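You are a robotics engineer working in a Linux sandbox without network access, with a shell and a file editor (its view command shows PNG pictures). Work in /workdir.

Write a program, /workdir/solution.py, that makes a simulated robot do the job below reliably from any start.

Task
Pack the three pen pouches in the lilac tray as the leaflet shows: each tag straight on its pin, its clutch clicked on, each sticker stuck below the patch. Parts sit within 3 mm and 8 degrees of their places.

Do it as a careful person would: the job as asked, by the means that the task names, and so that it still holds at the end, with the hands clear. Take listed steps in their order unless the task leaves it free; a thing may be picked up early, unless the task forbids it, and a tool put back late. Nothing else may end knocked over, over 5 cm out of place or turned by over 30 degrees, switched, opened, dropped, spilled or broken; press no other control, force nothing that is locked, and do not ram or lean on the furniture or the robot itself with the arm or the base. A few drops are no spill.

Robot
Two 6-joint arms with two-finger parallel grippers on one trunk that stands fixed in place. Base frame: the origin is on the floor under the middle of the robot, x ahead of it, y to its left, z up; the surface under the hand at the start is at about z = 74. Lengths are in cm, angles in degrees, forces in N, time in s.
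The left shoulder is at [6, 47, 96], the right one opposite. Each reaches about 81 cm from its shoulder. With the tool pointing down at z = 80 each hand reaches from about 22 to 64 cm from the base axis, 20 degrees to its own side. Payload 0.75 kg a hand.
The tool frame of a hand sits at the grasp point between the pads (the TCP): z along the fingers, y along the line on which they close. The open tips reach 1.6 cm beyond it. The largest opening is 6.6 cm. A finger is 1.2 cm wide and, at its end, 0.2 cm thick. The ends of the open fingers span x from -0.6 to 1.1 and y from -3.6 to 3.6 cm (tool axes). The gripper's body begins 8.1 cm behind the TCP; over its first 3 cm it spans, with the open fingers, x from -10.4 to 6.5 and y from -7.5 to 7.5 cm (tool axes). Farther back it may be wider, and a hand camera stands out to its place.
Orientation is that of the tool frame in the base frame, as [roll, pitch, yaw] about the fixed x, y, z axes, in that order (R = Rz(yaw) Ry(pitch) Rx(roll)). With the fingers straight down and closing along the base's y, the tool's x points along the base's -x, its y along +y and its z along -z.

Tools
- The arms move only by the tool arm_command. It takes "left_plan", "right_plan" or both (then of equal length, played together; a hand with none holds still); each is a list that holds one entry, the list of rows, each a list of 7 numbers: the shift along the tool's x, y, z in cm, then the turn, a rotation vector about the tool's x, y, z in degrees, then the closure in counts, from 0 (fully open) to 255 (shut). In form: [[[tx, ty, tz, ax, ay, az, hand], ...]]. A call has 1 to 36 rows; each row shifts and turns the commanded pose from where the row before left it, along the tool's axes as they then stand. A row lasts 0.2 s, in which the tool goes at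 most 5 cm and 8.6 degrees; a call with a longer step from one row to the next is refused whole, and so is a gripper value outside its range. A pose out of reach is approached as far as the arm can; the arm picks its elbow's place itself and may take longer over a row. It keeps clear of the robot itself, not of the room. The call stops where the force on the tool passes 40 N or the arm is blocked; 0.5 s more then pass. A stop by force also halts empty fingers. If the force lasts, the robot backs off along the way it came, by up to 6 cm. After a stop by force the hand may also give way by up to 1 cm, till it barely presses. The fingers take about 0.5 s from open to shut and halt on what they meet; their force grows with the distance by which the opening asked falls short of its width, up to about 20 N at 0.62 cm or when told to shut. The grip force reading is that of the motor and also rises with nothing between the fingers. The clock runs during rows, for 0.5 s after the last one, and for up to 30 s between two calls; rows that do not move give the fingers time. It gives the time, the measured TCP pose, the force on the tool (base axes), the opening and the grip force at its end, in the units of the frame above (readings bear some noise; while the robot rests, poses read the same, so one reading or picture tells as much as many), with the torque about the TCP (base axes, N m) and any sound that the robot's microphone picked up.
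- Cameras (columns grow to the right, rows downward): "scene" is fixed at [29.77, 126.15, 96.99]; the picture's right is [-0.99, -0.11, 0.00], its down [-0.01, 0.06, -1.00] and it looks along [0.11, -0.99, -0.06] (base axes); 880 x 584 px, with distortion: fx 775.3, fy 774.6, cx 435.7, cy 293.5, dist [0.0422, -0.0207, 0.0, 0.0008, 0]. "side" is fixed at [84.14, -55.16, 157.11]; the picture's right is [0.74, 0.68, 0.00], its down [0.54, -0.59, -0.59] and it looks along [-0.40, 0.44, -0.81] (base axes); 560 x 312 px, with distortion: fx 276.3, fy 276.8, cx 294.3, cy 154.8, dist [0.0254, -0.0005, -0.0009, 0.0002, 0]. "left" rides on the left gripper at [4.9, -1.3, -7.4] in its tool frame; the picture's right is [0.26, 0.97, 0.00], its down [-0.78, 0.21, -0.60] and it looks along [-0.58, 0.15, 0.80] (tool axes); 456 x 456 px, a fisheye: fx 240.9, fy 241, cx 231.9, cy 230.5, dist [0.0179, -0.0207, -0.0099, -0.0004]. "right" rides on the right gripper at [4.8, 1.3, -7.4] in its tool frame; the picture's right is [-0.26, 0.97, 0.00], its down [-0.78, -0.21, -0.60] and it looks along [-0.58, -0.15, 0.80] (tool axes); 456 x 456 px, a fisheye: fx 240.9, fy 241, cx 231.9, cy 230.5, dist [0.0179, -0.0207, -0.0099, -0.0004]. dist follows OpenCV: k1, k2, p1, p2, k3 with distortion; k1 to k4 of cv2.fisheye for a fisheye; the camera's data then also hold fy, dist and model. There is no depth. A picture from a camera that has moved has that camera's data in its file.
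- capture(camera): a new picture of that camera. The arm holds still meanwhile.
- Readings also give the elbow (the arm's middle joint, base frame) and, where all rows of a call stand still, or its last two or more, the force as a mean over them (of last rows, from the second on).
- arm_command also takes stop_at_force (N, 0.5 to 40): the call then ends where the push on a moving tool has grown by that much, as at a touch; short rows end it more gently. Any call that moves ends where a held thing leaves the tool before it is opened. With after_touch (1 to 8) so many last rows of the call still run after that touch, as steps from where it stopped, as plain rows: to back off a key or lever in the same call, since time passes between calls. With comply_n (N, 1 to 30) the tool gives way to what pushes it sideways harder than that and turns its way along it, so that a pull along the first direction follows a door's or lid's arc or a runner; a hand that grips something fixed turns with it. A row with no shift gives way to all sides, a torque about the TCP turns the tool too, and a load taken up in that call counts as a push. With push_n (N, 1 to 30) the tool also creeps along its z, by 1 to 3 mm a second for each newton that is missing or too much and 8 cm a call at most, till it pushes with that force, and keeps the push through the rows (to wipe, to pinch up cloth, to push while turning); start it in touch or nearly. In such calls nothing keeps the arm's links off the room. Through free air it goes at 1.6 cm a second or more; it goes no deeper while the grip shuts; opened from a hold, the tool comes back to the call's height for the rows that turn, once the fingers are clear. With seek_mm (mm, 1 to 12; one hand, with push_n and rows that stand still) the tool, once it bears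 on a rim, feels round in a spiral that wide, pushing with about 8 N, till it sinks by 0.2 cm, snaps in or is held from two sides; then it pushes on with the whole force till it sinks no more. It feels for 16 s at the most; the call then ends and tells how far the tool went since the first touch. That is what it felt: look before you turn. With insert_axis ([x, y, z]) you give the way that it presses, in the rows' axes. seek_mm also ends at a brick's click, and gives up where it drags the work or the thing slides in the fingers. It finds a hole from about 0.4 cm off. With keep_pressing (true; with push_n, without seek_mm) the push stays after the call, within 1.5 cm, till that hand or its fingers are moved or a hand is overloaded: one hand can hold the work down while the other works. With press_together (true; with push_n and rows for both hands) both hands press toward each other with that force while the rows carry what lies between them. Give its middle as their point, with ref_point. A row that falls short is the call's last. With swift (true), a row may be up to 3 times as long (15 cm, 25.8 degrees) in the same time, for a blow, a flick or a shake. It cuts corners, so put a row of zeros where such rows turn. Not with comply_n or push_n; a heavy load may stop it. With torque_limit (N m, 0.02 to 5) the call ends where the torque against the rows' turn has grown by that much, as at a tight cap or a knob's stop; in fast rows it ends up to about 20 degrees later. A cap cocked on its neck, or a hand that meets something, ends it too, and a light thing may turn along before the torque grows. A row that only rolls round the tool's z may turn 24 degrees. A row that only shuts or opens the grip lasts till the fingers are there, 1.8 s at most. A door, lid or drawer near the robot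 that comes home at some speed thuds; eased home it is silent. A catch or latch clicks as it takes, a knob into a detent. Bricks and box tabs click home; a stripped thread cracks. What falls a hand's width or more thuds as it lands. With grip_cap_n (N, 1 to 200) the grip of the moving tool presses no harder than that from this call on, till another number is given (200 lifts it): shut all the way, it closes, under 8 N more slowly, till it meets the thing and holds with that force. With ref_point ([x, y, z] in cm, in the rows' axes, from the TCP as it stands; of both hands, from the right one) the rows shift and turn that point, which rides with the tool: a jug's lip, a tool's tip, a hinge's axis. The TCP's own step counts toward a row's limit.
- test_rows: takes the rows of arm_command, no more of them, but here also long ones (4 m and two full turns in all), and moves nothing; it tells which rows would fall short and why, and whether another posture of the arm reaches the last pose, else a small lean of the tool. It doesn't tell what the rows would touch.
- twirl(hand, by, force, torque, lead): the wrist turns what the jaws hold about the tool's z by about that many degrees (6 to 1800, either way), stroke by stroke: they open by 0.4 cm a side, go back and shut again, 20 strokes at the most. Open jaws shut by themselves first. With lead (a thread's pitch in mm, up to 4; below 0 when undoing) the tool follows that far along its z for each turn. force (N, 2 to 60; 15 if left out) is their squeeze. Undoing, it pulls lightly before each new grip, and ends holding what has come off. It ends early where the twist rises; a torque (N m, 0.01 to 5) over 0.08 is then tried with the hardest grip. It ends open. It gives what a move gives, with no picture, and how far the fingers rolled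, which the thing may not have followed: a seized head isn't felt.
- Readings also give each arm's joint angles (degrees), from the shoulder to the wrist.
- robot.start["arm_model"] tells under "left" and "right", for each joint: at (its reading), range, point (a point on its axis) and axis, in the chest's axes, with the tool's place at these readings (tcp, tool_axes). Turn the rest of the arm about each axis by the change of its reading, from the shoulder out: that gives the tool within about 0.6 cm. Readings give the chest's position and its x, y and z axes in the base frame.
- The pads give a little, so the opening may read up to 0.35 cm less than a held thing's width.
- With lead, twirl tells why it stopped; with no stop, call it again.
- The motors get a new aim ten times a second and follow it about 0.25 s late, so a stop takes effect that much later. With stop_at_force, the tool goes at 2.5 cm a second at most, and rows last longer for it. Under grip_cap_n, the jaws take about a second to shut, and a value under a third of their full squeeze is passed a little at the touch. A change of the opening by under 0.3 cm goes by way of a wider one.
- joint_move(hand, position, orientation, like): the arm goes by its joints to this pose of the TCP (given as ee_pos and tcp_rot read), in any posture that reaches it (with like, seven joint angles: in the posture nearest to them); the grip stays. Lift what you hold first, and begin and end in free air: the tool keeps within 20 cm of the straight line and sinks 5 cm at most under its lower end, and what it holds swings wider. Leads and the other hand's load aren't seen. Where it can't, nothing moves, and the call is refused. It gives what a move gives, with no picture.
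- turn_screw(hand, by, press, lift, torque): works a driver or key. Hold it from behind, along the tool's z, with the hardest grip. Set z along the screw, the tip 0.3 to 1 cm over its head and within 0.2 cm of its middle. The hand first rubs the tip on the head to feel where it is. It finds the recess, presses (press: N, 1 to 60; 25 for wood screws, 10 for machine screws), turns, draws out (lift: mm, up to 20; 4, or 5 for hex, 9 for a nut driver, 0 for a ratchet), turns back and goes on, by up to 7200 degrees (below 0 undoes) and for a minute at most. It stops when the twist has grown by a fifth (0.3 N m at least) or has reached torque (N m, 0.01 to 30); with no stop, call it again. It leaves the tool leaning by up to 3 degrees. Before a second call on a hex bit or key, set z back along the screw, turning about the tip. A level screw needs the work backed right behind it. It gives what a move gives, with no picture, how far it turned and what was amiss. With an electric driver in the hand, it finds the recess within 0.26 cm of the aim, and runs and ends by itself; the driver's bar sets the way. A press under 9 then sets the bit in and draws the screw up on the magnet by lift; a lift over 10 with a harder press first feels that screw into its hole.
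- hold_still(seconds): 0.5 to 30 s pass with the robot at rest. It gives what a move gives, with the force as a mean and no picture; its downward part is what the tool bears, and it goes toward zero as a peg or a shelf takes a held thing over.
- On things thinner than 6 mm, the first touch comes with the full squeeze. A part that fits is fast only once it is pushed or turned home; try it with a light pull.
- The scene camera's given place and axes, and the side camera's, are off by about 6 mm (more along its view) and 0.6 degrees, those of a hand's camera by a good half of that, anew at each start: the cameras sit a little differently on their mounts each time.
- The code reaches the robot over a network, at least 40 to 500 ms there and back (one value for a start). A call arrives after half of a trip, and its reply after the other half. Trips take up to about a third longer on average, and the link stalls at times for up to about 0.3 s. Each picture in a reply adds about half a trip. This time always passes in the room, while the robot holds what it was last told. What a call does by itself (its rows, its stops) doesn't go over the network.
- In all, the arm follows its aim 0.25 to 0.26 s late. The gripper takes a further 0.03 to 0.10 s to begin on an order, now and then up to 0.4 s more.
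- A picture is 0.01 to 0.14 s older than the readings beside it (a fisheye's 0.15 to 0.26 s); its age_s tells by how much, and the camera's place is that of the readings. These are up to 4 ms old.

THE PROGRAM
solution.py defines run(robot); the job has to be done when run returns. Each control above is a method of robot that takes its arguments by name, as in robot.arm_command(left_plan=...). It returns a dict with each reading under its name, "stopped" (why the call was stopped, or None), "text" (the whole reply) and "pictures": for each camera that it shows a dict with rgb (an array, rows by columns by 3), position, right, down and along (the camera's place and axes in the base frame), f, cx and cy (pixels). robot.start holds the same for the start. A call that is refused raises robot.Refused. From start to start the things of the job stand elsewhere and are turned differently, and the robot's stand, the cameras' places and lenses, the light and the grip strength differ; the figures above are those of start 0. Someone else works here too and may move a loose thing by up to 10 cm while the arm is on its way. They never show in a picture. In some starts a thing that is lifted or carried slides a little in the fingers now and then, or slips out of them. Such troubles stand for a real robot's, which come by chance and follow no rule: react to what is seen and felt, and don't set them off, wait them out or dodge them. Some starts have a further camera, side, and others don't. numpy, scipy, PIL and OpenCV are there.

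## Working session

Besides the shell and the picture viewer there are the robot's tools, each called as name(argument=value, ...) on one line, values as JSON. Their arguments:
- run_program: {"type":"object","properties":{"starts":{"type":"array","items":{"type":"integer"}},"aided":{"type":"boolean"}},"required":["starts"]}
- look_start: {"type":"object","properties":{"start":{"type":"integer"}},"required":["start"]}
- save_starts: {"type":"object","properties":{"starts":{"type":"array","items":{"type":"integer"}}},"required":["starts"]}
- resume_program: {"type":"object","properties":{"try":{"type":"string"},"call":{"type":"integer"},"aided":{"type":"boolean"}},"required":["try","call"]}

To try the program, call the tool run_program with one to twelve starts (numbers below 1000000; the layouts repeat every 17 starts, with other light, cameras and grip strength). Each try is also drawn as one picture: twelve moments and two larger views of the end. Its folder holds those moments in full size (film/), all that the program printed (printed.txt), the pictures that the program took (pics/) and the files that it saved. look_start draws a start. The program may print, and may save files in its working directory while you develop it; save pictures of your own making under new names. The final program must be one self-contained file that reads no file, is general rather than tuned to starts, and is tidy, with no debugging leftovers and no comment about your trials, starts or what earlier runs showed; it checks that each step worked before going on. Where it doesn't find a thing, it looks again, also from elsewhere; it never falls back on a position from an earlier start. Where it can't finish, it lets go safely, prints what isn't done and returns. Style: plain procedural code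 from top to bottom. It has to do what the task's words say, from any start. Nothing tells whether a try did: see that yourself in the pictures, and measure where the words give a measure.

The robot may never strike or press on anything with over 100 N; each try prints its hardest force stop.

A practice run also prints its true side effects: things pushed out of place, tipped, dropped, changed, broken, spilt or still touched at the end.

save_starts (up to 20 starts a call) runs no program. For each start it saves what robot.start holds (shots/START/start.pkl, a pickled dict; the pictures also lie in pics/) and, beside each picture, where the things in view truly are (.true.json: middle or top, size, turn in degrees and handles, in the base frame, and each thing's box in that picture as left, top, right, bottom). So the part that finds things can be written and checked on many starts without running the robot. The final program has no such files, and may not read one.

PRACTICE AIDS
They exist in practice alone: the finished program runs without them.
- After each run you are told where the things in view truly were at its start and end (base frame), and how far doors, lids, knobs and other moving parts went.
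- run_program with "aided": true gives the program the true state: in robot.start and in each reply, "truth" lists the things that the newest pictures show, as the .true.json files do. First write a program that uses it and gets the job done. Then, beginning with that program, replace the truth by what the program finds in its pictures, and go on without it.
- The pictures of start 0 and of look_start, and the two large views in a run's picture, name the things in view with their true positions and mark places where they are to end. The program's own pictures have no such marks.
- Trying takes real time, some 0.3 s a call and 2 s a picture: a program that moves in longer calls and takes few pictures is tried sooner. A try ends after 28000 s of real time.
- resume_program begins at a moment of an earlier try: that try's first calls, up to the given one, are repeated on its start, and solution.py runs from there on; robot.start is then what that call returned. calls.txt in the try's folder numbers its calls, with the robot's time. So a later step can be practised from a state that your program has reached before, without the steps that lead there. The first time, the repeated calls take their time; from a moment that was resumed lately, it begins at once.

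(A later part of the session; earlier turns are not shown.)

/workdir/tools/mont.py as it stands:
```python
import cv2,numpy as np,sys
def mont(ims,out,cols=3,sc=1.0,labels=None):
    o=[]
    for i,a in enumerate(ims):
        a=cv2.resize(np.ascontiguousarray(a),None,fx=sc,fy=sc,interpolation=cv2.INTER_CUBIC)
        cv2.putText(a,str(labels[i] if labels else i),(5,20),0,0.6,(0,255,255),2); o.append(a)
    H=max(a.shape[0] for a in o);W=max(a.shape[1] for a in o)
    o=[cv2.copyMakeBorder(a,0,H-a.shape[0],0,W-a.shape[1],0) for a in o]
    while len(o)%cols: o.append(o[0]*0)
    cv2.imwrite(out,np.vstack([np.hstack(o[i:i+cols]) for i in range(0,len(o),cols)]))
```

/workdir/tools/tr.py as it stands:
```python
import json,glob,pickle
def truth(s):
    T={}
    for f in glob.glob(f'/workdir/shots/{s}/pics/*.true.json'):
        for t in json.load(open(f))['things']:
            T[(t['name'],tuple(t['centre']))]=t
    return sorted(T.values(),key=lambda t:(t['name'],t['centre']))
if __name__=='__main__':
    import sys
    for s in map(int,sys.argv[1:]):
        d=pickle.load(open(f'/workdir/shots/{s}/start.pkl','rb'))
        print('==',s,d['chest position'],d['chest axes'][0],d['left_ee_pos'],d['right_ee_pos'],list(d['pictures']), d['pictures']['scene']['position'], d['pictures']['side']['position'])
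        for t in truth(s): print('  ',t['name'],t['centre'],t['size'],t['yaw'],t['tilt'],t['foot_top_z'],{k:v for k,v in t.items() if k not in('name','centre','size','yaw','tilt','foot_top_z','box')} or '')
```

View /workdir/v/a.png

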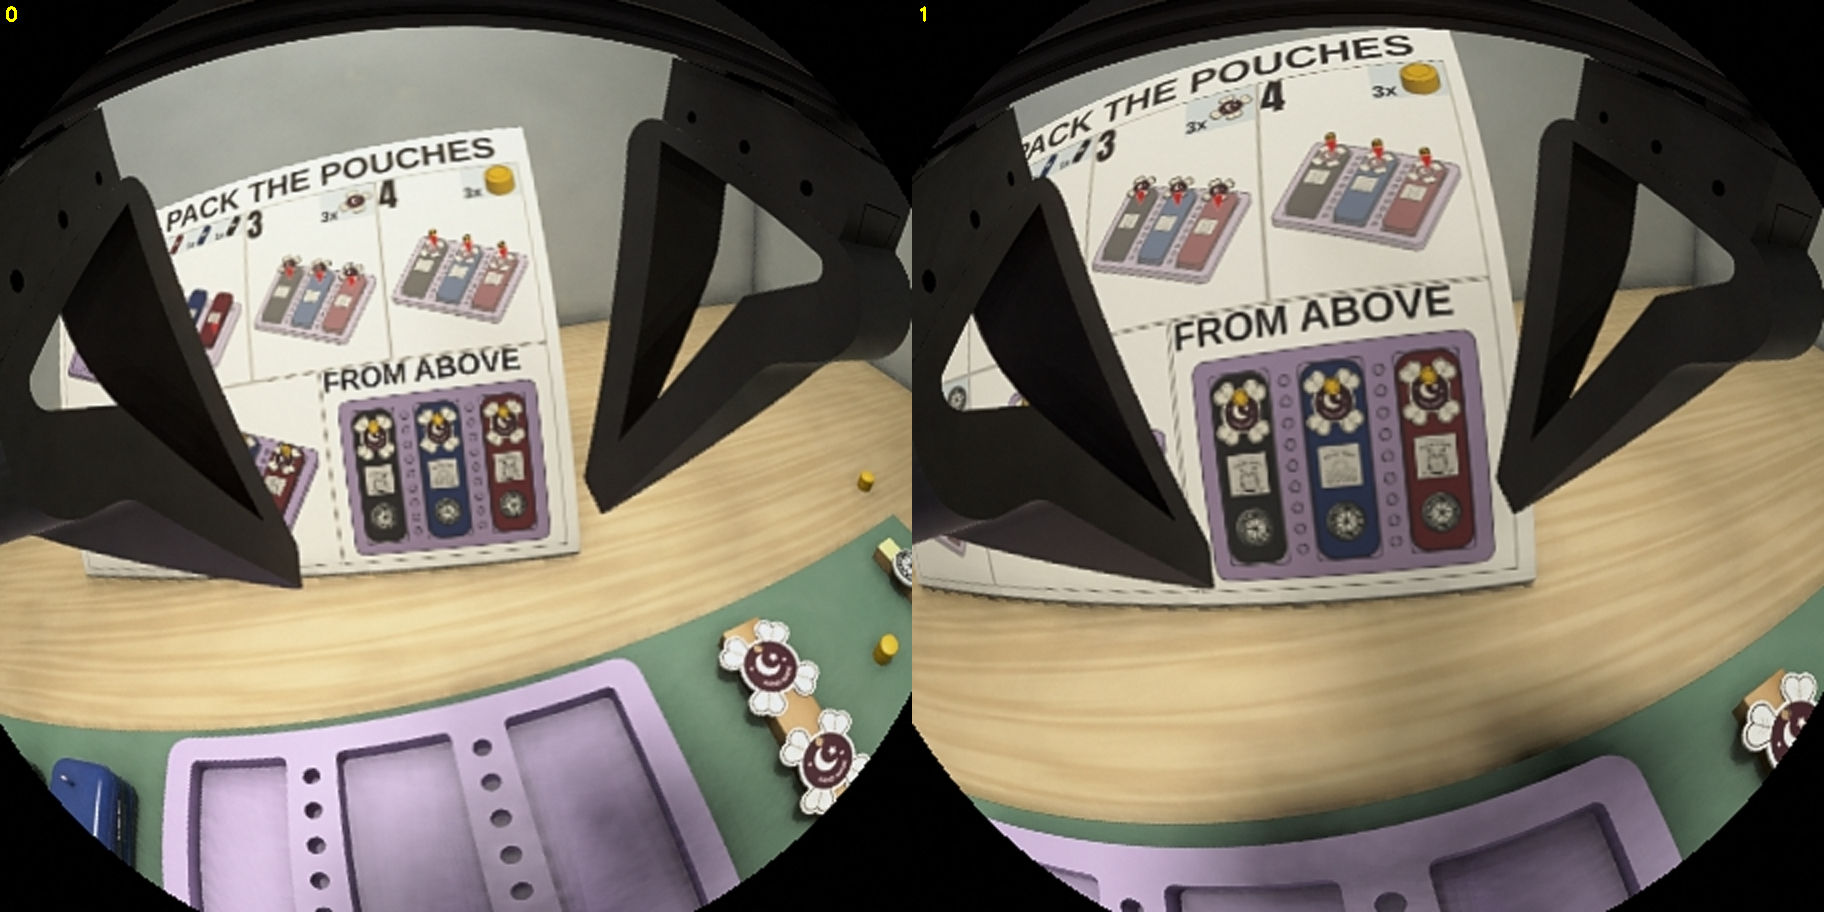

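View /workdir/v/b.png

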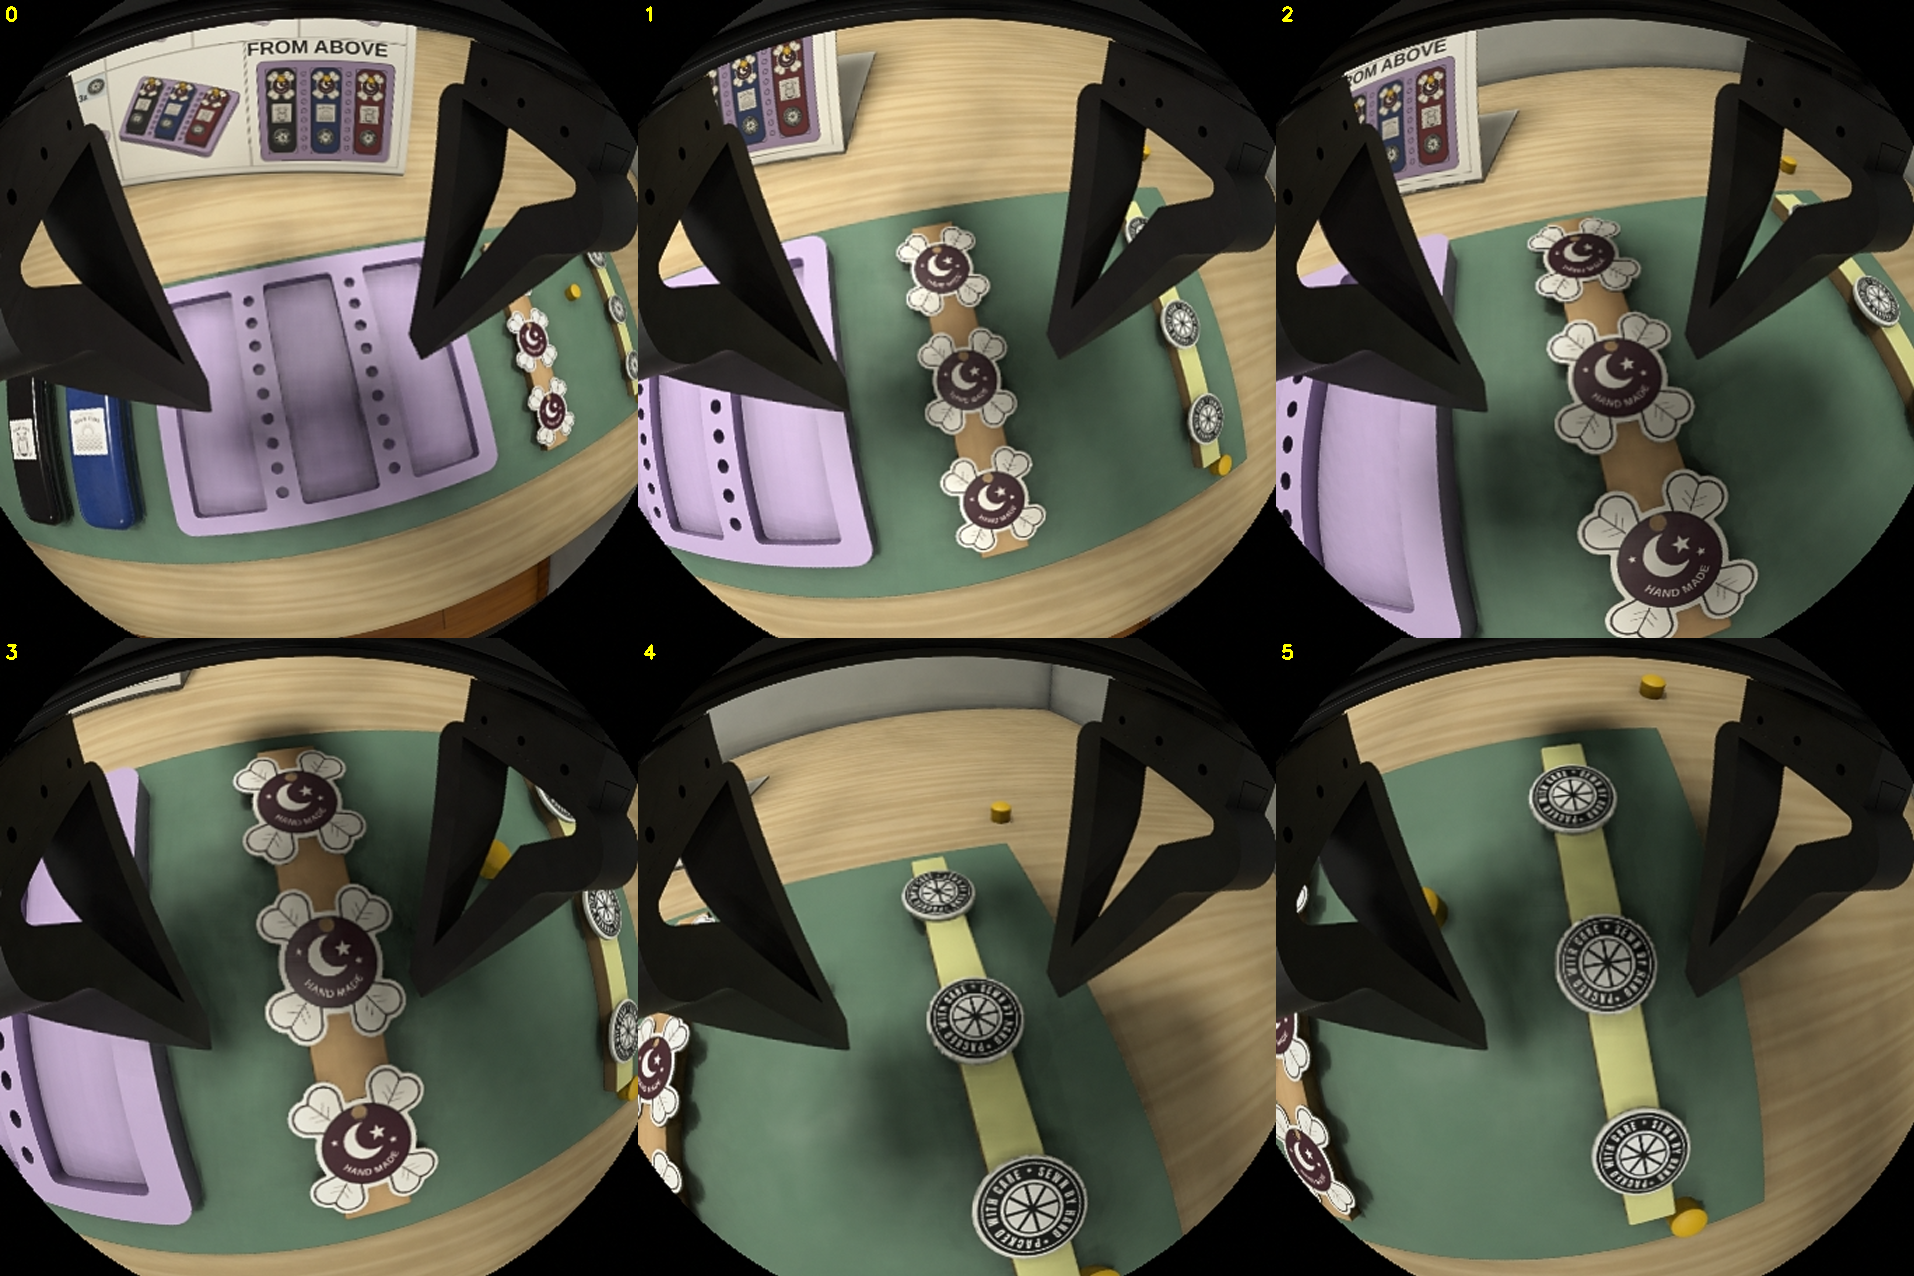

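View /workdir/v/c.png

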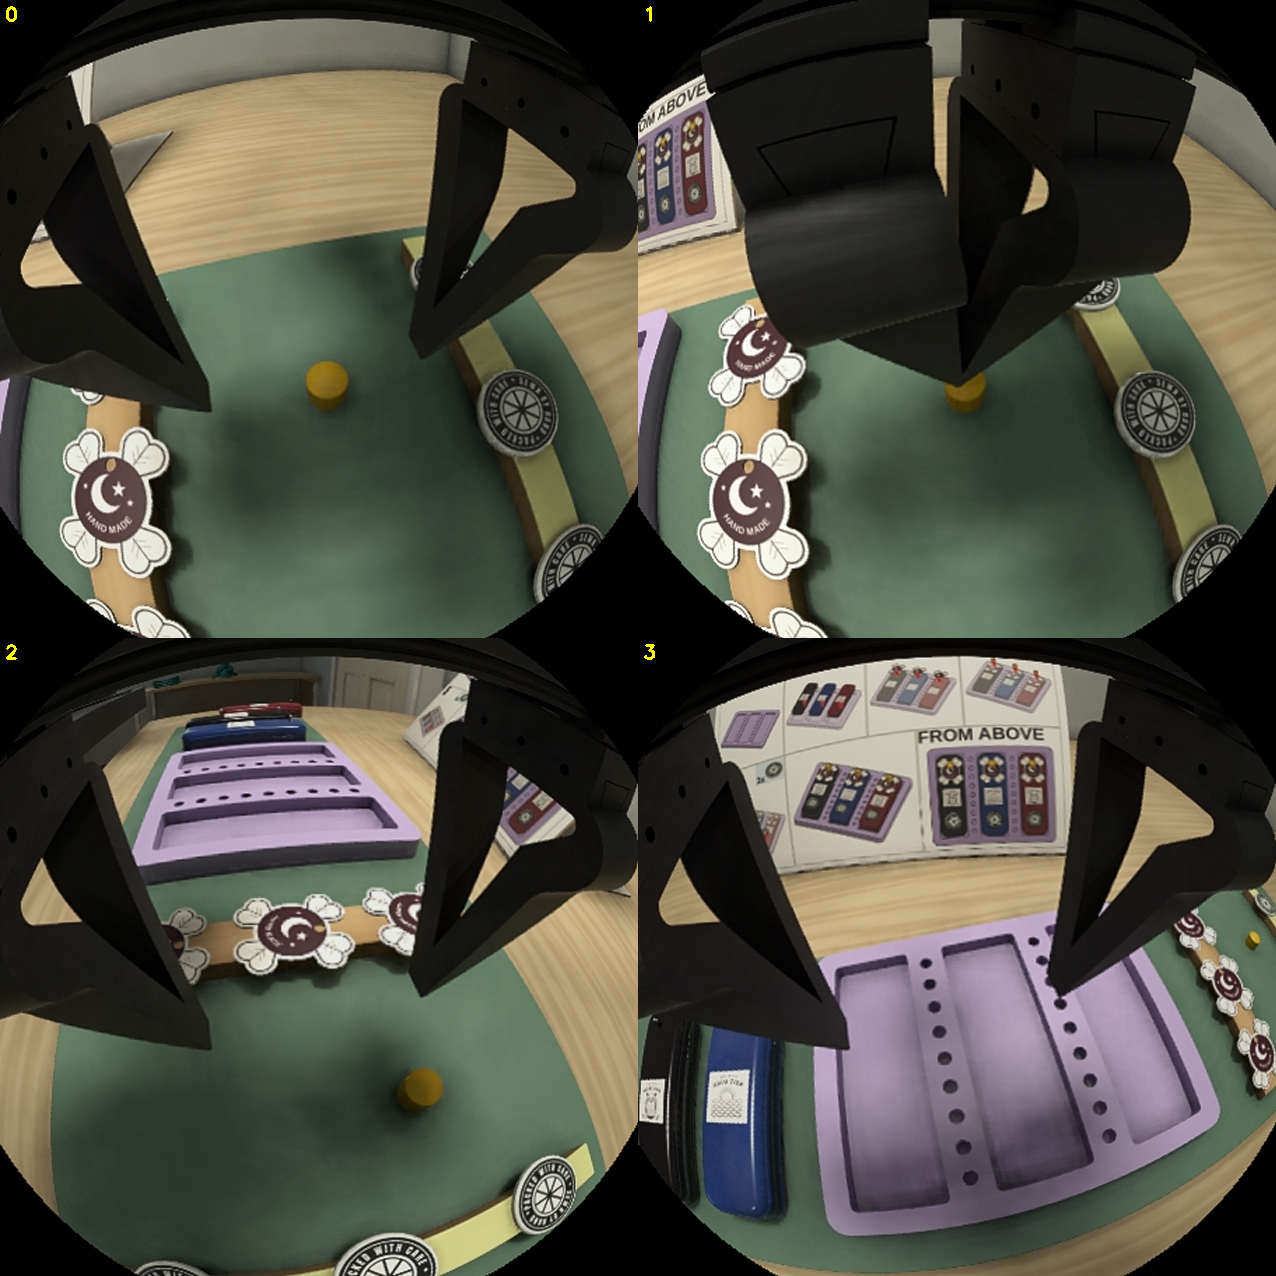

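```bash
cd /workdir
cat > tools/geo.py <<'E'
import numpy as np, cv2, pickle, json
from scipy.spatial.transform import Rotation as Rot
def T_of(R,p):
    T=np.eye(4);T[:3,:3]=R;T[:3,3]=p;return T
def camT(pic):
    R=np.array([pic['right'],pic['down'],pic['along']],float).T
    u,_,vt=np.linalg.svd(R); return T_of(u@vt,pic['position'])
def toolT(r,h):
    return T_of(Rot.from_euler('xyz',r[h+'_tcp_rot'],degrees=True).as_matrix(),r[h+'_ee_pos'])
def proj(pic,T,P):
    Q=(np.asarray(P,float)-T[:3,3])@T[:3,:3]
    k=pic['dist']
    if pic['model']=='fisheye':
        r=np.hypot(Q[...,0],Q[...,1])+1e-12; th=np.arctan2(r,Q[...,2]); t2=th*th
        s=th*(1+t2*(k[0]+t2*(k[1]+t2*(k[2]+t2*k[3]))))/r
        s=np.where(th<1.25,s,1e3)
        return np.stack([pic['f']*s*Q[...,0]+pic['cx'],pic['fy']*s*Q[...,1]+pic['cy']],-1)
    x=Q[...,0]/Q[...,2];y=Q[...,1]/Q[...,2];r2=x*x+y*y;s=1+r2*(k[0]+r2*(k[1]+r2*k[4]))
    return np.stack([pic['f']*(x*s+2*k[2]*x*y+k[3]*(r2+2*x*x))+pic['cx'],pic['fy']*(y*s+k[2]*(r2+2*y*y)+2*k[3]*x*y)+pic['cy']],-1)
def ray(pic,T,uv):
    uv=np.asarray(uv,float);k=pic['dist']
    x=(uv[...,0]-pic['cx'])/pic['f'];y=(uv[...,1]-pic['cy'])/pic['fy'];d=np.hypot(x,y)+1e-12;th=d.copy()
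    for _ in range(12):
        t2=th*th; th=d/(1+t2*(k[0]+t2*(k[1]+t2*(k[2]+t2*k[3]))))
    return np.stack([np.sin(th)*x/d,np.sin(th)*y/d,np.cos(th)],-1)@T[:3,:3].T
def hit(pic,T,uv,z):
    d=ray(pic,T,uv);return T[:3,3]+d*((z-T[2,3])/d[...,2])[...,None]
def ortho(pic,T,c,hx,hy,z,res):
    """rows: +x at top; cols: +y at left"""
    xs=c[0]+np.arange(hx,-hx-1e-9,-res);ys=c[1]+np.arange(hy,-hy-1e-9,-res)
    X,Y=np.meshgrid(xs,ys,indexing='ij');uv=proj(pic,T,np.stack([X,Y,X*0+z],-1)).astype(np.float32)
    return cv2.remap(pic['rgb'],uv[...,0],uv[...,1],cv2.INTER_CUBIC)
def dT(v):
    return T_of(Rot.from_rotvec(v[3:]).as_matrix(),v[:3])
E
python3 -c "
import sys;sys.path.insert(0,'tools')
from mont import *; from geo import *
L=pickle.load(open('runs/003_start0/log.pkl','rb'))
for n,r in L[:5]:
    p=r['pictures']['right']; X=np.linalg.inv(toolT(r,'right'))@camT(p); print(X[:3,3].round(2),X[:3,:3].T.round(3).tolist())
o=[ortho(L[i][1]['pictures']['right'],camT(L[i][1]['pictures']['right']),[43.3,-12.5],12,15,76.5,0.05)[...,::-1] for i in (2,12,3)]
mont(o,'v/a.png',3,1)
"
```

```text
[ 4.82  1.29 -7.32] [[-0.257, 0.966, 0.0], [-0.774, -0.205, -0.599], [-0.579, -0.154, 0.801]]
[ 4.82  1.29 -7.32] [[-0.257, 0.967, 0.002], [-0.775, -0.205, -0.597], [-0.577, -0.155, 0.802]]
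[ 4.87  1.25 -7.38] [[-0.257, 0.966, 0.001], [-0.777, -0.206, -0.595], [-0.575, -0.154, 0.804]]
[ 4.82  1.24 -7.34] [[-0.256, 0.967, 0.0], [-0.775, -0.205, -0.598], [-0.578, -0.154, 0.802]]
[ 4.82  1.24 -7.34] [[-0.257, 0.967, -0.001], [-0.773, -0.206, -0.6], [-0.58, -0.153, 0.8]]
```

View /workdir/v/a.png

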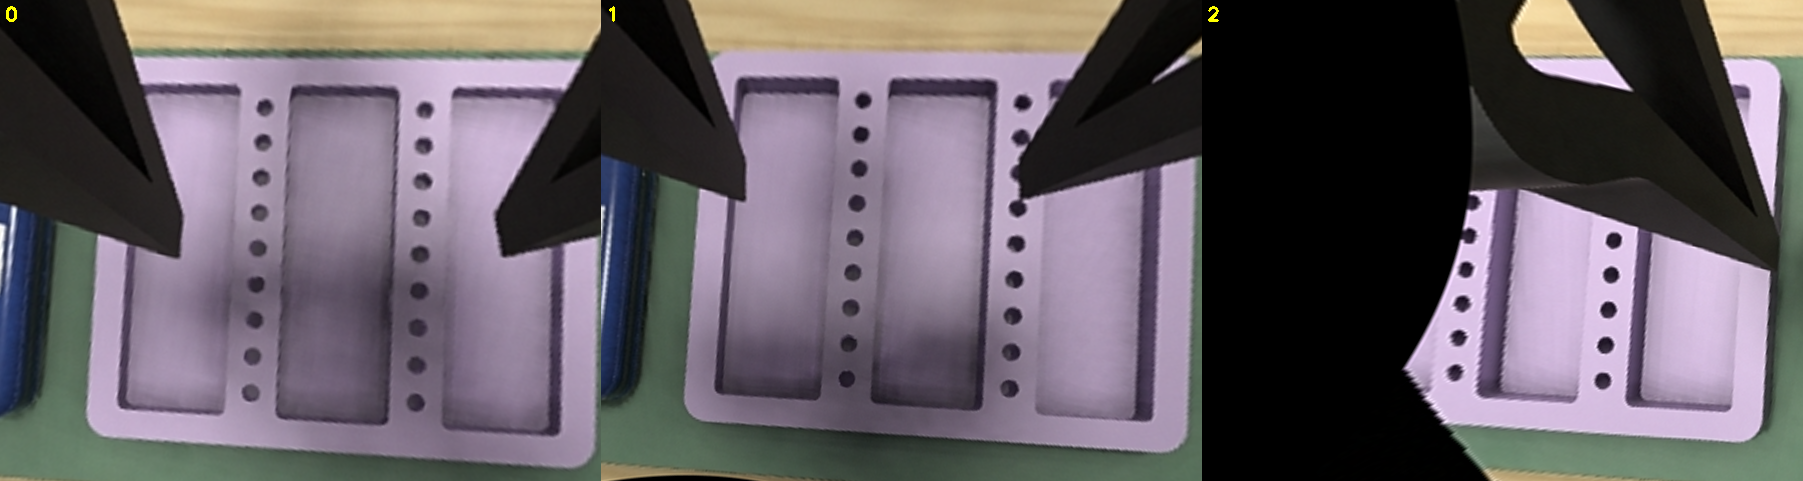

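```bash
cd /workdir; cat > tools/pnp0.py <<'E'
import sys;sys.path.insert(0,'/workdir/tools')
from mont import *; from geo import *
from scipy.optimize import least_squares
from scipy import ndimage as ni
HOLES=np.array([[1.8*i,y,0] for y in(4,-4) for i in range(-4,5)])
def find_holes(pic,T,c,res=0.05):
    o=ortho(pic,T,c,13,10,c[2],res).astype(np.float32).mean(-1)
    l=np.log(o+8)
    d=cv2.GaussianBlur(l,(0,0),0.5/res)-cv2.GaussianBlur(l,(0,0),0.25/res)
    bg=cv2.medianBlur(o.astype(np.uint8),int(1.8/res)|1).astype(np.float32)
    m=(o<0.72*bg)&(bg>60)
    n,lab,st,ce=cv2.connectedComponentsWithStats(m.astype(np.uint8))
    out=[]
    for i in range(1,n):
        w,h,a=st[i,2]*res,st[i,3]*res,st[i,4]*res*res
        if 0.6<w<1.15 and 0.6<h<1.15 and a>0.68*w*h: out.append([c[0]+13-ce[i,1]*res,c[1]+10-ce[i,0]*res,c[2]])
    return np.array(out).reshape(-1,3)
def fit(pic,c):
    T=camT(pic);c=np.array(c)
    for it in range(3):
        P=find_holes(pic,T,c); uv=proj(pic,T,P)
        if len(P)<8: return None
        M=HOLES+c
        if it==0:
            best=(-1,)
            for a in np.radians(np.arange(-8,8.1,1)):
              for s in (0.94,0.97,1,1.03,1.06):
                Mr=(HOLES@Rot.from_euler('z',a).as_matrix().T)*s+c
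                for p in P:
                    for m in Mr:
                        if np.linalg.norm(p-m)>4: continue
                        D=np.linalg.norm(P[:,None]-(Mr+p-m)[None],axis=-1); sc=np.exp(-(D.min(1)/0.35)**2).sum()-0.01*np.linalg.norm(p-m)
                        if sc>best[0]: best=(sc,D)
            D=best[1]
        else: D=np.linalg.norm(P[:,None]-M[None],axis=-1)
        k=D.min(1)<0.6;j=D.argmin(1)[k]
        r=least_squares(lambda v:(proj(pic,T@dT(v),M[j])-uv[k]).ravel(),np.zeros(6),loss='soft_l1',f_scale=0.3)
        T=T@dT(r.x)
    return T,k.sum(),np.sqrt((r.fun**2).mean())
if __name__=='__main__':
    L=pickle.load(open('runs/003_start0/log.pkl','rb'));o=[]
    for i in (2,12):
        r=L[i][1];p=r['pictures']['right'];T,n,e=fit(p,[43.3,-12.5,76.5])
        Tt=toolT(r,'right');Tr=T@np.linalg.inv(camT(p))@Tt
        print(n,e,'tcp err',(Tr[:3,3]-Tt[:3,3]).round(2),'rot',Rot.from_matrix(Tr[:3,:3]@Tt[:3,:3].T).as_rotvec(degrees=True).round(2))
        a=ortho(p,T,[43.3,-12.5],11,14,76.5,0.03)[...,::-1].copy()
        f=lambda x,y:(int(round((14-y)/0.03)),int(round((11-x)/0.03)))
        cv2.rectangle(a,f(9.8,12.3),f(-9.8,-12.3),(0,0,255))
        for y in(-8,0,8): cv2.rectangle(a,f(8.4,y+2.75),f(-8.4,y-2.75),(0,255,0))
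        o.append(a)
    mont(o,'v/a.png',2,1)
E
python3 tools/pnp0.py
```

```text
18 0.08921149583458336 tcp err [-0.25  0.73 -0.13] rot [ 4.16 -2.79  2.53]
16 0.10065477484200464 tcp err [-0.67  0.85  0.29] rot [ 3.6  -2.13  3.38]
```

View /workdir/v/a.png

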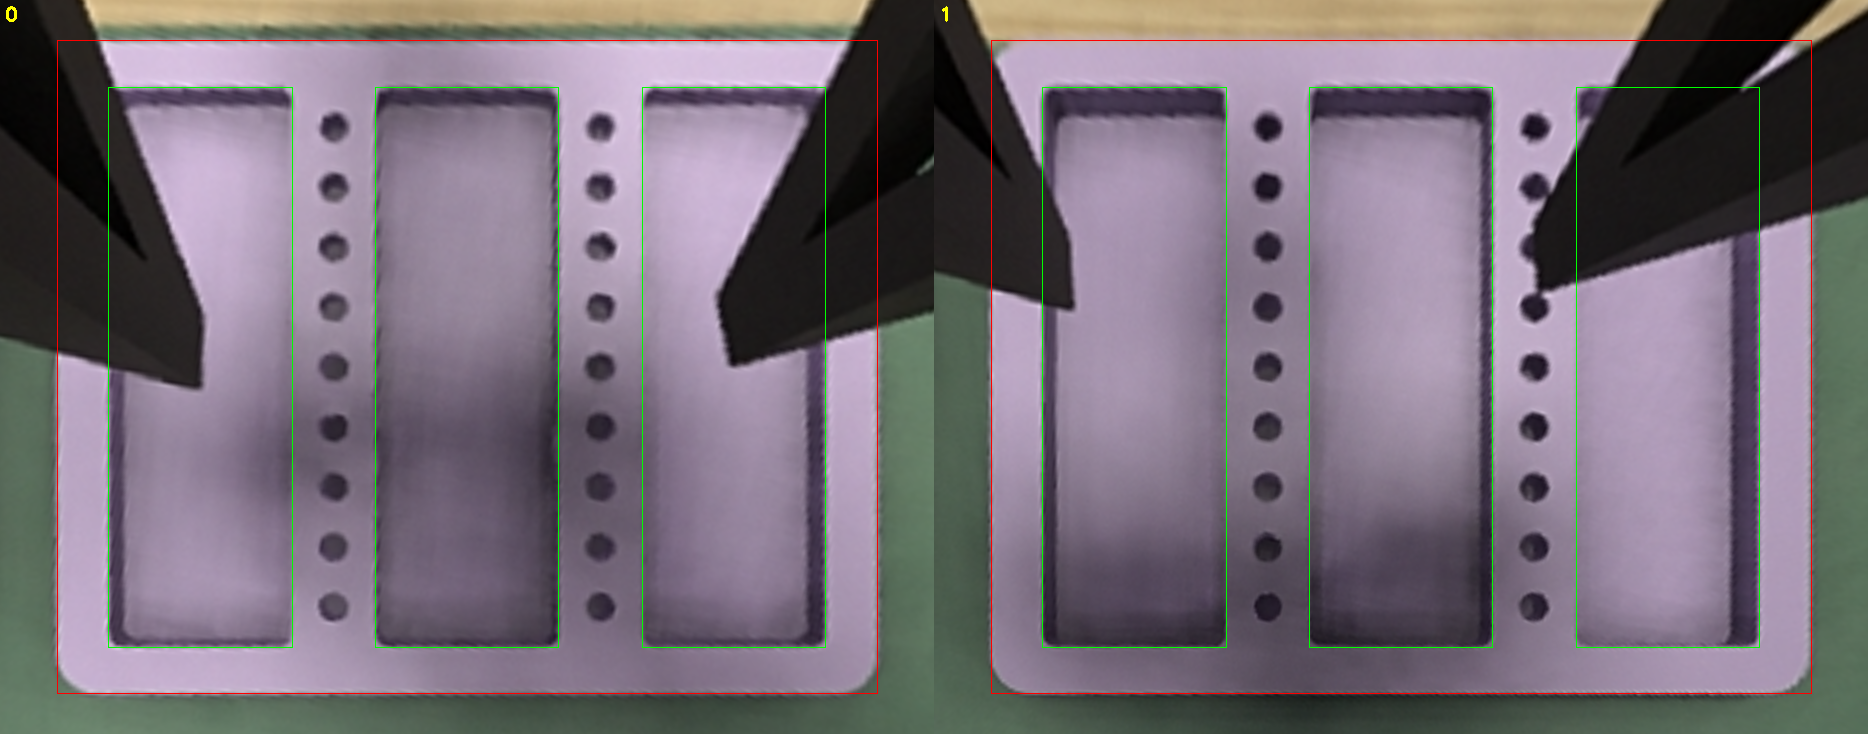

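```bash
cd /workdir
cat > tools/kin.py <<'E'
import numpy as np
from scipy.spatial.transform import Rotation as Rot
from geo import T_of
J=[0,1,3,4,5,6]
class Arm:
    def __init__(s,start,h):
        m=start['arm_model'][h];s.h=h
        s.q0=np.radians(np.array(m['at'])[J]);s.pt=np.array(m['point'])[J];s.ax=np.array(m['axis'])[J]
        s.ax/=np.linalg.norm(s.ax,axis=1)[:,None]
        s.rng=np.radians(np.array(m['range'])[J])
        u,_,vt=np.linalg.svd(np.array(m['tool_axes']).T)
        s.M=T_of(u@vt,m['tcp']);s.B=T_of(np.array(start['chest axes']).T,start['chest position'])
    def fk(s,q,full=False):
        T=s.B.copy();A=[];P=[]
        for i in range(6):
            A.append(T[:3,:3]@s.ax[i]);P.append(T[:3,:3]@s.pt[i]+T[:3,3])
            R=Rot.from_rotvec(s.ax[i]*(q[i]-s.q0[i])).as_matrix()
            T=T@T_of(R,s.pt[i]-R@s.pt[i])
        T=T@s.M
        if not full: return T
        A=np.array(A);P=np.array(P)
        return T,np.vstack([np.cross(A,T[:3,3]-P).T,A.T]),A,P
    def ik(s,G,q,n=40):
        q=q.copy();W=np.array([1,1,1,20,20,20.])
        for i in range(n):
            T,Jm,_,_=s.fk(q,True)
            e=np.r_[G[:3,3]-T[:3,3],Rot.from_matrix(G[:3,:3]@T[:3,:3].T).as_rotvec()]*W
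            if np.abs(e).max()<1e-4: break
            Jw=Jm*W[:,None];d=np.linalg.solve(Jw.T@Jw+np.eye(6)*(0.05+0.3*np.linalg.norm(e)),Jw.T@e)
            q=np.clip(q+d*min(1,0.4/np.abs(d).max()),s.rng[:,0],s.rng[:,1])
        return q,np.linalg.norm(e)
    def qread(s,r): return np.radians(np.array(r[s.h+'_joint angles'])[J])
def down(yaw=0,pitch=0,roll=0):
    return Rot.from_euler('z',yaw,degrees=True).as_matrix()@Rot.from_euler('y',-pitch,degrees=True).as_matrix()@Rot.from_euler('x',roll,degrees=True).as_matrix()@np.diag([-1.,1,-1])
def rows(A,B,g,step=3,ang=6):
    p0,R0,p1,R1=A[:3,3],A[:3,:3],B[:3,3],B[:3,:3]
    rv=Rot.from_matrix(R0.T@R1).as_rotvec(degrees=True)
    n=int(max(1,np.ceil(np.linalg.norm(p1-p0)/step),np.ceil(np.linalg.norm(rv)/ang)))
    out=[];R=R0
    for i in range(n):
        out.append([*map(float,R.T@(p1-p0)/n),*map(float,rv/n),g]); R=R@Rot.from_rotvec(rv/n,degrees=True).as_matrix()
    return out
E
cat > solution.py <<'E'
import sys;sys.path.insert(0,'/workdir/tools')
import numpy as np, pickle
from geo import *; from kin import *
def run(robot):
    r=robot.start; log=[]
    tray=[t for t in r['truth']['things'] if 'tray' in t['name']][0]['centre'] if isinstance(r['truth'],dict) else [t for t in r['truth'] if 'tray' in t['name']][0]['centre']
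    rng=np.random.default_rng(1)
    cmd={h:toolT(r,h) for h in('left','right')}
    def go(h,G,pic=True):
        R=rows(cmd[h],G,0)
        for i in range(0,len(R),36): r=robot.arm_command(**{h+'_plan':[R[i:i+36]]})
        cmd[h]=G
        if r['stopped']: print(r['stopped'])
        if pic: r['pictures']=robot.capture(camera=h)['pictures']
        r.pop('truth',0)
        log.append((h,G,r)); return r
    for h,o,sg in(('right','left',-1),('left','right',1)):
        go(o,T_of(down(),[30,-35*sg,100]),False)
        a=Arm(r,h);q=a.q0;n=0
        while n<36:
            G=T_of(down(-sg*rng.uniform(-50,110),rng.uniform(-25,25),rng.uniform(-20,20)),[tray[0]+rng.uniform(-10,6),tray[1]+rng.uniform(-9,9),rng.uniform(84,94)])
            q1,e=a.ik(G,q)
            if e>0.01 or abs(q1[3])>1.2 or abs(q1[5])>2.8 or q1[2]>2.6: continue
            q=q1;n+=1;go(h,G)
        go(h,T_of(down(),[30,35*sg,100]),False)
    pickle.dump((robot.start,tray,log),open('log.pkl','wb'))
E
```

```text
(no output)
```

run_program(starts=[5,7], aided=true)

```text
start 5: the program ran to its end; ended at 244 s after 148 calls; force stops 0; side effects: none; picture: runs/004_start5/film.png
truly, at the start (base frame, cm): black pen pouch middle [32.4, 28.8, 77.0], turned -86.0 degrees; small hang tag middle [35.9, -16.5, 76.2], turned -87.0 degrees; domed sticker middle [35.9, -31.1, 76.3], turned -90.0 degrees; blue pen pouch middle [42.5, 20.5, 77.0], turned -91.0 degrees; small hang tag middle [42.5, -16.5, 76.2], turned -94.0 degrees; domed sticker middle [42.5, -31.1, 76.3], turned -90.0 degrees; red pen pouch middle [52.5, 35.9, 77.0], turned -96.0 degrees; small hang tag middle [49.1, -16.5, 76.2], turned -88.0 degrees; domed sticker middle [49.1, -31.1, 76.3], turned -90.0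 degrees; pin clutch middle [50.9, -39.6, 74.6], turned -82.0 degrees; pin clutch middle [33.2, -45.7, 74.6], turned 136.0 degrees; pin clutch middle [27.8, -5.6, 74.6], turned 76.0 degrees; lilac packing tray middle [43.3, 2.5, 75.7], turned -90.0 degrees; green work board middle [42.5, 2.5, 75.0], turned -90.0 degrees
truly, at the end (base frame, cm): black pen pouch middle [32.4, 28.8, 77.0], turned -86.0 degrees; small hang tag middle [35.9, -16.5, 76.2], turned -87.0 degrees; domed sticker middle [35.9, -31.1, 76.3], turned -90.0 degrees; blue pen pouch middle [42.5, 20.5, 77.0], turned -91.0 degrees; small hang tag middle [42.5, -16.5, 76.2], turned -94.0 degrees; domed sticker middle [42.5, -31.1, 76.3], turned -90.0 degrees; red pen pouch middle [52.5, 35.9, 77.0], turned -96.0 degrees; small hang tag middle [49.1, -16.5, 76.2], turned -88.0 degrees; domed sticker middle [49.1, -31.1, 76.3], turned -90.0 degrees; pin clutch middle [50.9, -39.6, 74.6], turned -82.0 degrees; pin clutch middle [33.2, -45.7, 74.6], turned 136.0 degrees; pin clutch middle [27.8, -5.6, 74.6], turned 76.0 degrees; lilac packing tray middle [43.3, 2.5, 75.7], turned -90.0 degrees; green work board middle [42.5, 2.5, 75.0], turned -90.0 degrees

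start 7: the program ran to its end; ended at 250 s after 148 calls; force stops 0; side effects: none; picture: runs/004_start7/film.png
truly, at the start (base frame, cm): black pen pouch middle [42.1, 19.0, 77.0], turned -88.0 degrees; small hang tag middle [35.9, -26.5, 76.2], turned -87.0 degrees; domed sticker middle [35.9, -41.1, 76.3], turned -90.0 degrees; blue pen pouch middle [42.5, 10.5, 77.0], turned -91.0 degrees; small hang tag middle [42.5, -26.5, 76.2], turned -94.0 degrees; domed sticker middle [42.5, -41.1, 76.3], turned -90.0 degrees; red pen pouch middle [46.1, 40.5, 76.1], turned -88.0 degrees; small hang tag middle [49.1, -26.5, 76.2], turned -88.0 degrees; domed sticker middle [49.1, -41.1, 76.3], turned -90.0 degrees; pin clutch middle [63.4, -45.3, 74.6], turned -66.0 degrees; pin clutch middle [57.6, -29.7, 74.6], turned -91.0 degrees; pin clutch middle [29.7, -27.2, 74.6], turned -85.0 degrees; lilac packing tray middle [43.3, -7.5, 75.7], turned -90.0 degrees; green work board middle [42.5, -7.5, 75.0], turned -90.0 degrees
truly, at the end (base frame, cm): black pen pouch middle [42.1, 19.0, 77.0], turned -88.0 degrees; small hang tag middle [35.9, -26.5, 76.2], turned -87.0 degrees; domed sticker middle [35.9, -41.1, 76.3], turned -90.0 degrees; blue pen pouch middle [42.5, 10.5, 77.0], turned -91.0 degrees; small hang tag middle [42.5, -26.5, 76.2], turned -94.0 degrees; domed sticker middle [42.5, -41.1, 76.3], turned -90.0 degrees; red pen pouch middle [46.1, 40.5, 76.1], turned -88.0 degrees; small hang tag middle [49.1, -26.5, 76.2], turned -88.0 degrees; domed sticker middle [49.1, -41.1, 76.3], turned -90.0 degrees; pin clutch middle [63.4, -45.3, 74.6], turned -66.0 degrees; pin clutch middle [57.6, -29.7, 74.6], turned -91.0 degrees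; pin clutch middle [29.7, -27.2, 74.6], turned -85.0 degrees; green work board middle [42.5, -7.5, 75.0], turned -90.0 degrees; lilac packing tray middle [43.3, -7.5, 75.7], turned -90.0 degrees
```

```bash
cd /workdir; cat > tools/an1.py <<'E'
import sys;sys.path.insert(0,'/workdir/tools')
from pnp0 import *; from kin import *
np.set_printoptions(precision=2,suppress=True,linewidth=200)
for run in sys.argv[1:]:
    st,tray,log=pickle.load(open(f'runs/{run}/log.pkl','rb'));D=[]
    for h,G,r in log:
        a=Arm(st,h);qr=a.qread(r);Tt=toolT(r,h)
        qc,_=a.ik(G,qr)
        d=dict(h=h,G=G,Tt=Tt,qr=qr,qc=qc,F=np.r_[r[h+'_wrist_force'],r[h+'_wrist_torque']],Tc=None)
        if r['pictures']:
            p=r['pictures'][h];d['C']=camT(p)
            try: f=fit(p,[tray[0],tray[1],76.5])
            except Exception as e: f=None
            if f and f[1]>=13 and f[2]<0.2: d['Tc']=f[0];d['n']=f[1]
        D.append(d)
    pickle.dump((st['arm_model'],st['chest axes'],st['chest position'],D),open(f'runs/{run}/an1.pkl','wb'))
    print(run,sum(d['Tc'] is not None for d in D))
E
time python3 tools/an1.py 004_start5 004_start7
cat > tools/an2.py <<'E'
import sys;sys.path.insert(0,'/workdir/tools')
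from geo import *; from kin import *
np.set_printoptions(precision=2,suppress=True,linewidth=200)
am,ca,cp,D=pickle.load(open(f'runs/004_start5/an1.pkl','rb'))
st={'arm_model':am,'chest axes':ca,'chest position':cp}
prev=None
for d in D[1:20]:
    a=Arm(st,d['h']);T=a.fk(d['qr']);q,_=a.ik(d['Tt'],d['qr'])
    s=''
    if d['Tc'] is not None:
        Tr=d['Tc']@np.linalg.inv(d['C'])@d['Tt'];qt,_=a.ik(Tr,q);s=np.degrees(qt-q)
    print('fk-read',(T[:3,3]-d['Tt'][:3,3]),'q',np.degrees(q).round(0),'dir',np.sign(q-prev).astype(int) if prev is not None else '','cmd-q',np.degrees(d['qc']-q),'true-q',s)
    prev=q
E
python3 tools/an2.py
```

```text
004_start5 57
004_start7 57
fk-read [-0.05  0.02  0.04] q [ 55.  52.  44. -23.  71.  31.] dir  cmd-q [-0.5   0.34  0.12 -0.42 -1.07 -0.45] true-q 
fk-read [-0.07  0.05 -0.04] q [ 57.  45.  58. -17.  77.  59.] dir [ 1 -1  1  1  1  1] cmd-q [ 0.05 -1.66  1.32  0.23 -0.55  0.18] true-q [-0.74 -1.88  4.96  2.05 -5.58  0.73]
fk-read [-0.06  0.01  0.  ] q [53. 49. 37. 14. 89. 71.] dir [-1  1 -1  1  1  1] cmd-q [-0.42 -0.21  0.19  0.54 -0.49  0.28] true-q [-0.21 -4.16  9.5   2.41 -7.98 -1.29]
fk-read [-0.09  0.01  0.01] q [ 51.  36.  62.  10.  78. -55.] dir [-1 -1  1 -1 -1 -1] cmd-q [-0.43 -1.29  0.66 -0.02 -0.29 -0.49] true-q [-0.39 -0.36  1.92  2.68 -4.02 -0.17]
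fk-read [-0.07  0.04 -0.02] q [ 52.  46.  48. -14.  77.  79.] dir [ 1  1 -1 -1 -1  1] cmd-q [ 0.41  0.24 -0.34 -0.51 -0.03  0.36] true-q [-0.52 -2.63  6.37  2.13 -6.09  0.96]
fk-read [-0.04  0.03 -0.06] q [45. 47. 49. -0. 70. 61.] dir [-1  1  1  1 -1 -1] cmd-q [-0.14  0.26  0.46  0.12 -0.84 -0.52] true-q 
fk-read [-0.   -0.04 -0.03] q [ 55.  55.  42.  15.  70. -31.] dir [ 1  1 -1  1  1 -1] cmd-q [ 0.16 -0.21  0.7   0.4  -0.78 -0.62] true-q 
fk-read [-0.04  0.02  0.01] q [ 60.  57.  31.  -4. 107.  -2.] dir [ 1  1 -1 -1  1  1] cmd-q [ 0.4  -0.54  1.66 -0.05 -1.03  0.33] true-q [-0.7  -3.72  8.77  2.79 -7.6   0.09]
fk-read [ 0.01 -0.02 -0.01] q [ 63.  42.  56. -16.  86. -45.] dir [ 1 -1  1 -1 -1 -1] cmd-q [ 0.23 -1.81  1.75  0.05 -1.21 -0.41] true-q [-0.63 -0.4   2.05  2.51 -3.87  0.49]
fk-read [ 0.   -0.03 -0.  ] q [54. 41. 66.  7. 56.  5.] dir [-1 -1  1  1 -1  1] cmd-q [-0.38 -1.27  0.72  0.22 -0.62  0.21] true-q [-0.63 -0.37  2.23  2.71 -4.35 -0.64]
fk-read [ 0.04 -0.02  0.02] q [ 57.  49.  53. -17.  77.   1.] dir [ 1  1 -1 -1  1 -1] cmd-q [ 0.14  0.44 -0.37 -0.23 -0.16 -0.52] true-q [-0.88 -1.2   3.66  2.53 -4.98  0.41]
fk-read [-0.06  0.04  0.07] q [ 50.  55.  29.  -9.  92. -55.] dir [-1  1 -1  1  1 -1] cmd-q [-0.44 -1.09  2.81  0.06 -1.82 -0.66] true-q [-0.64 -2.44  6.08  2.57 -6.16  0.57]
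fk-read [-0.07  0.03  0.  ] q [56. 43. 51. -0. 78.  6.] dir [ 1 -1  1  1 -1  1] cmd-q [ 0.18 -1.45  0.95  0.   -0.69  0.22] true-q [-0.68 -1.35  3.91  2.6  -5.04 -0.39]
fk-read [-0.01  0.    0.02] q [ 64.  50.  49. -24.  69.  86.] dir [ 1  1 -1 -1 -1  1] cmd-q [ 0.24  0.17 -0.06 -0.32 -0.33  0.61] true-q [-0.56 -2.04  5.44  1.84 -5.64  1.38]
fk-read [-0.03  0.06  0.04] q [ 49.  54.  39. -12.  85. -20.] dir [-1  1 -1  1  1 -1] cmd-q [-0.41 -0.22  0.57 -0.22 -0.8  -0.47] true-q 
fk-read [ 0.02 -0.02 -0.02] q [45. 43. 51. 16. 80. 88.] dir [-1 -1  1  1 -1  1] cmd-q [-0.25 -2.06  2.   -0.12 -1.09  0.24] true-q [-0.25 -2.44  6.    2.82 -6.04 -0.97]
fk-read [-0.02  0.02 -0.  ] q [ 57.  44.  65. -17.  74.  45.] dir [ 1  1  1 -1 -1 -1] cmd-q [-0.04 -0.88  1.55 -0.4  -1.09 -0.44] true-q 
fk-read [-0.05 -0.   -0.03] q [ 62.  42.  70. -11.  56. -30.] dir [ 1 -1  1  1 -1 -1] cmd-q [ 0.36 -1.1   0.55 -0.12 -0.78 -0.07] true-q [-0.59  0.33  0.7   2.27 -3.27  0.3 ]
fk-read [-0.01  0.    0.03] q [ 62.  27.  79. -15.  68.  11.] dir [ 1 -1  1 -1  1  1] cmd-q [-0.19 -1.8   1.58 -0.22 -0.55  0.38] true-q [-0.77 -0.53  2.27  2.51 -4.33 -0.03]
real	0m31.747s
user	0m30.864s
sys	0m1.887s
```

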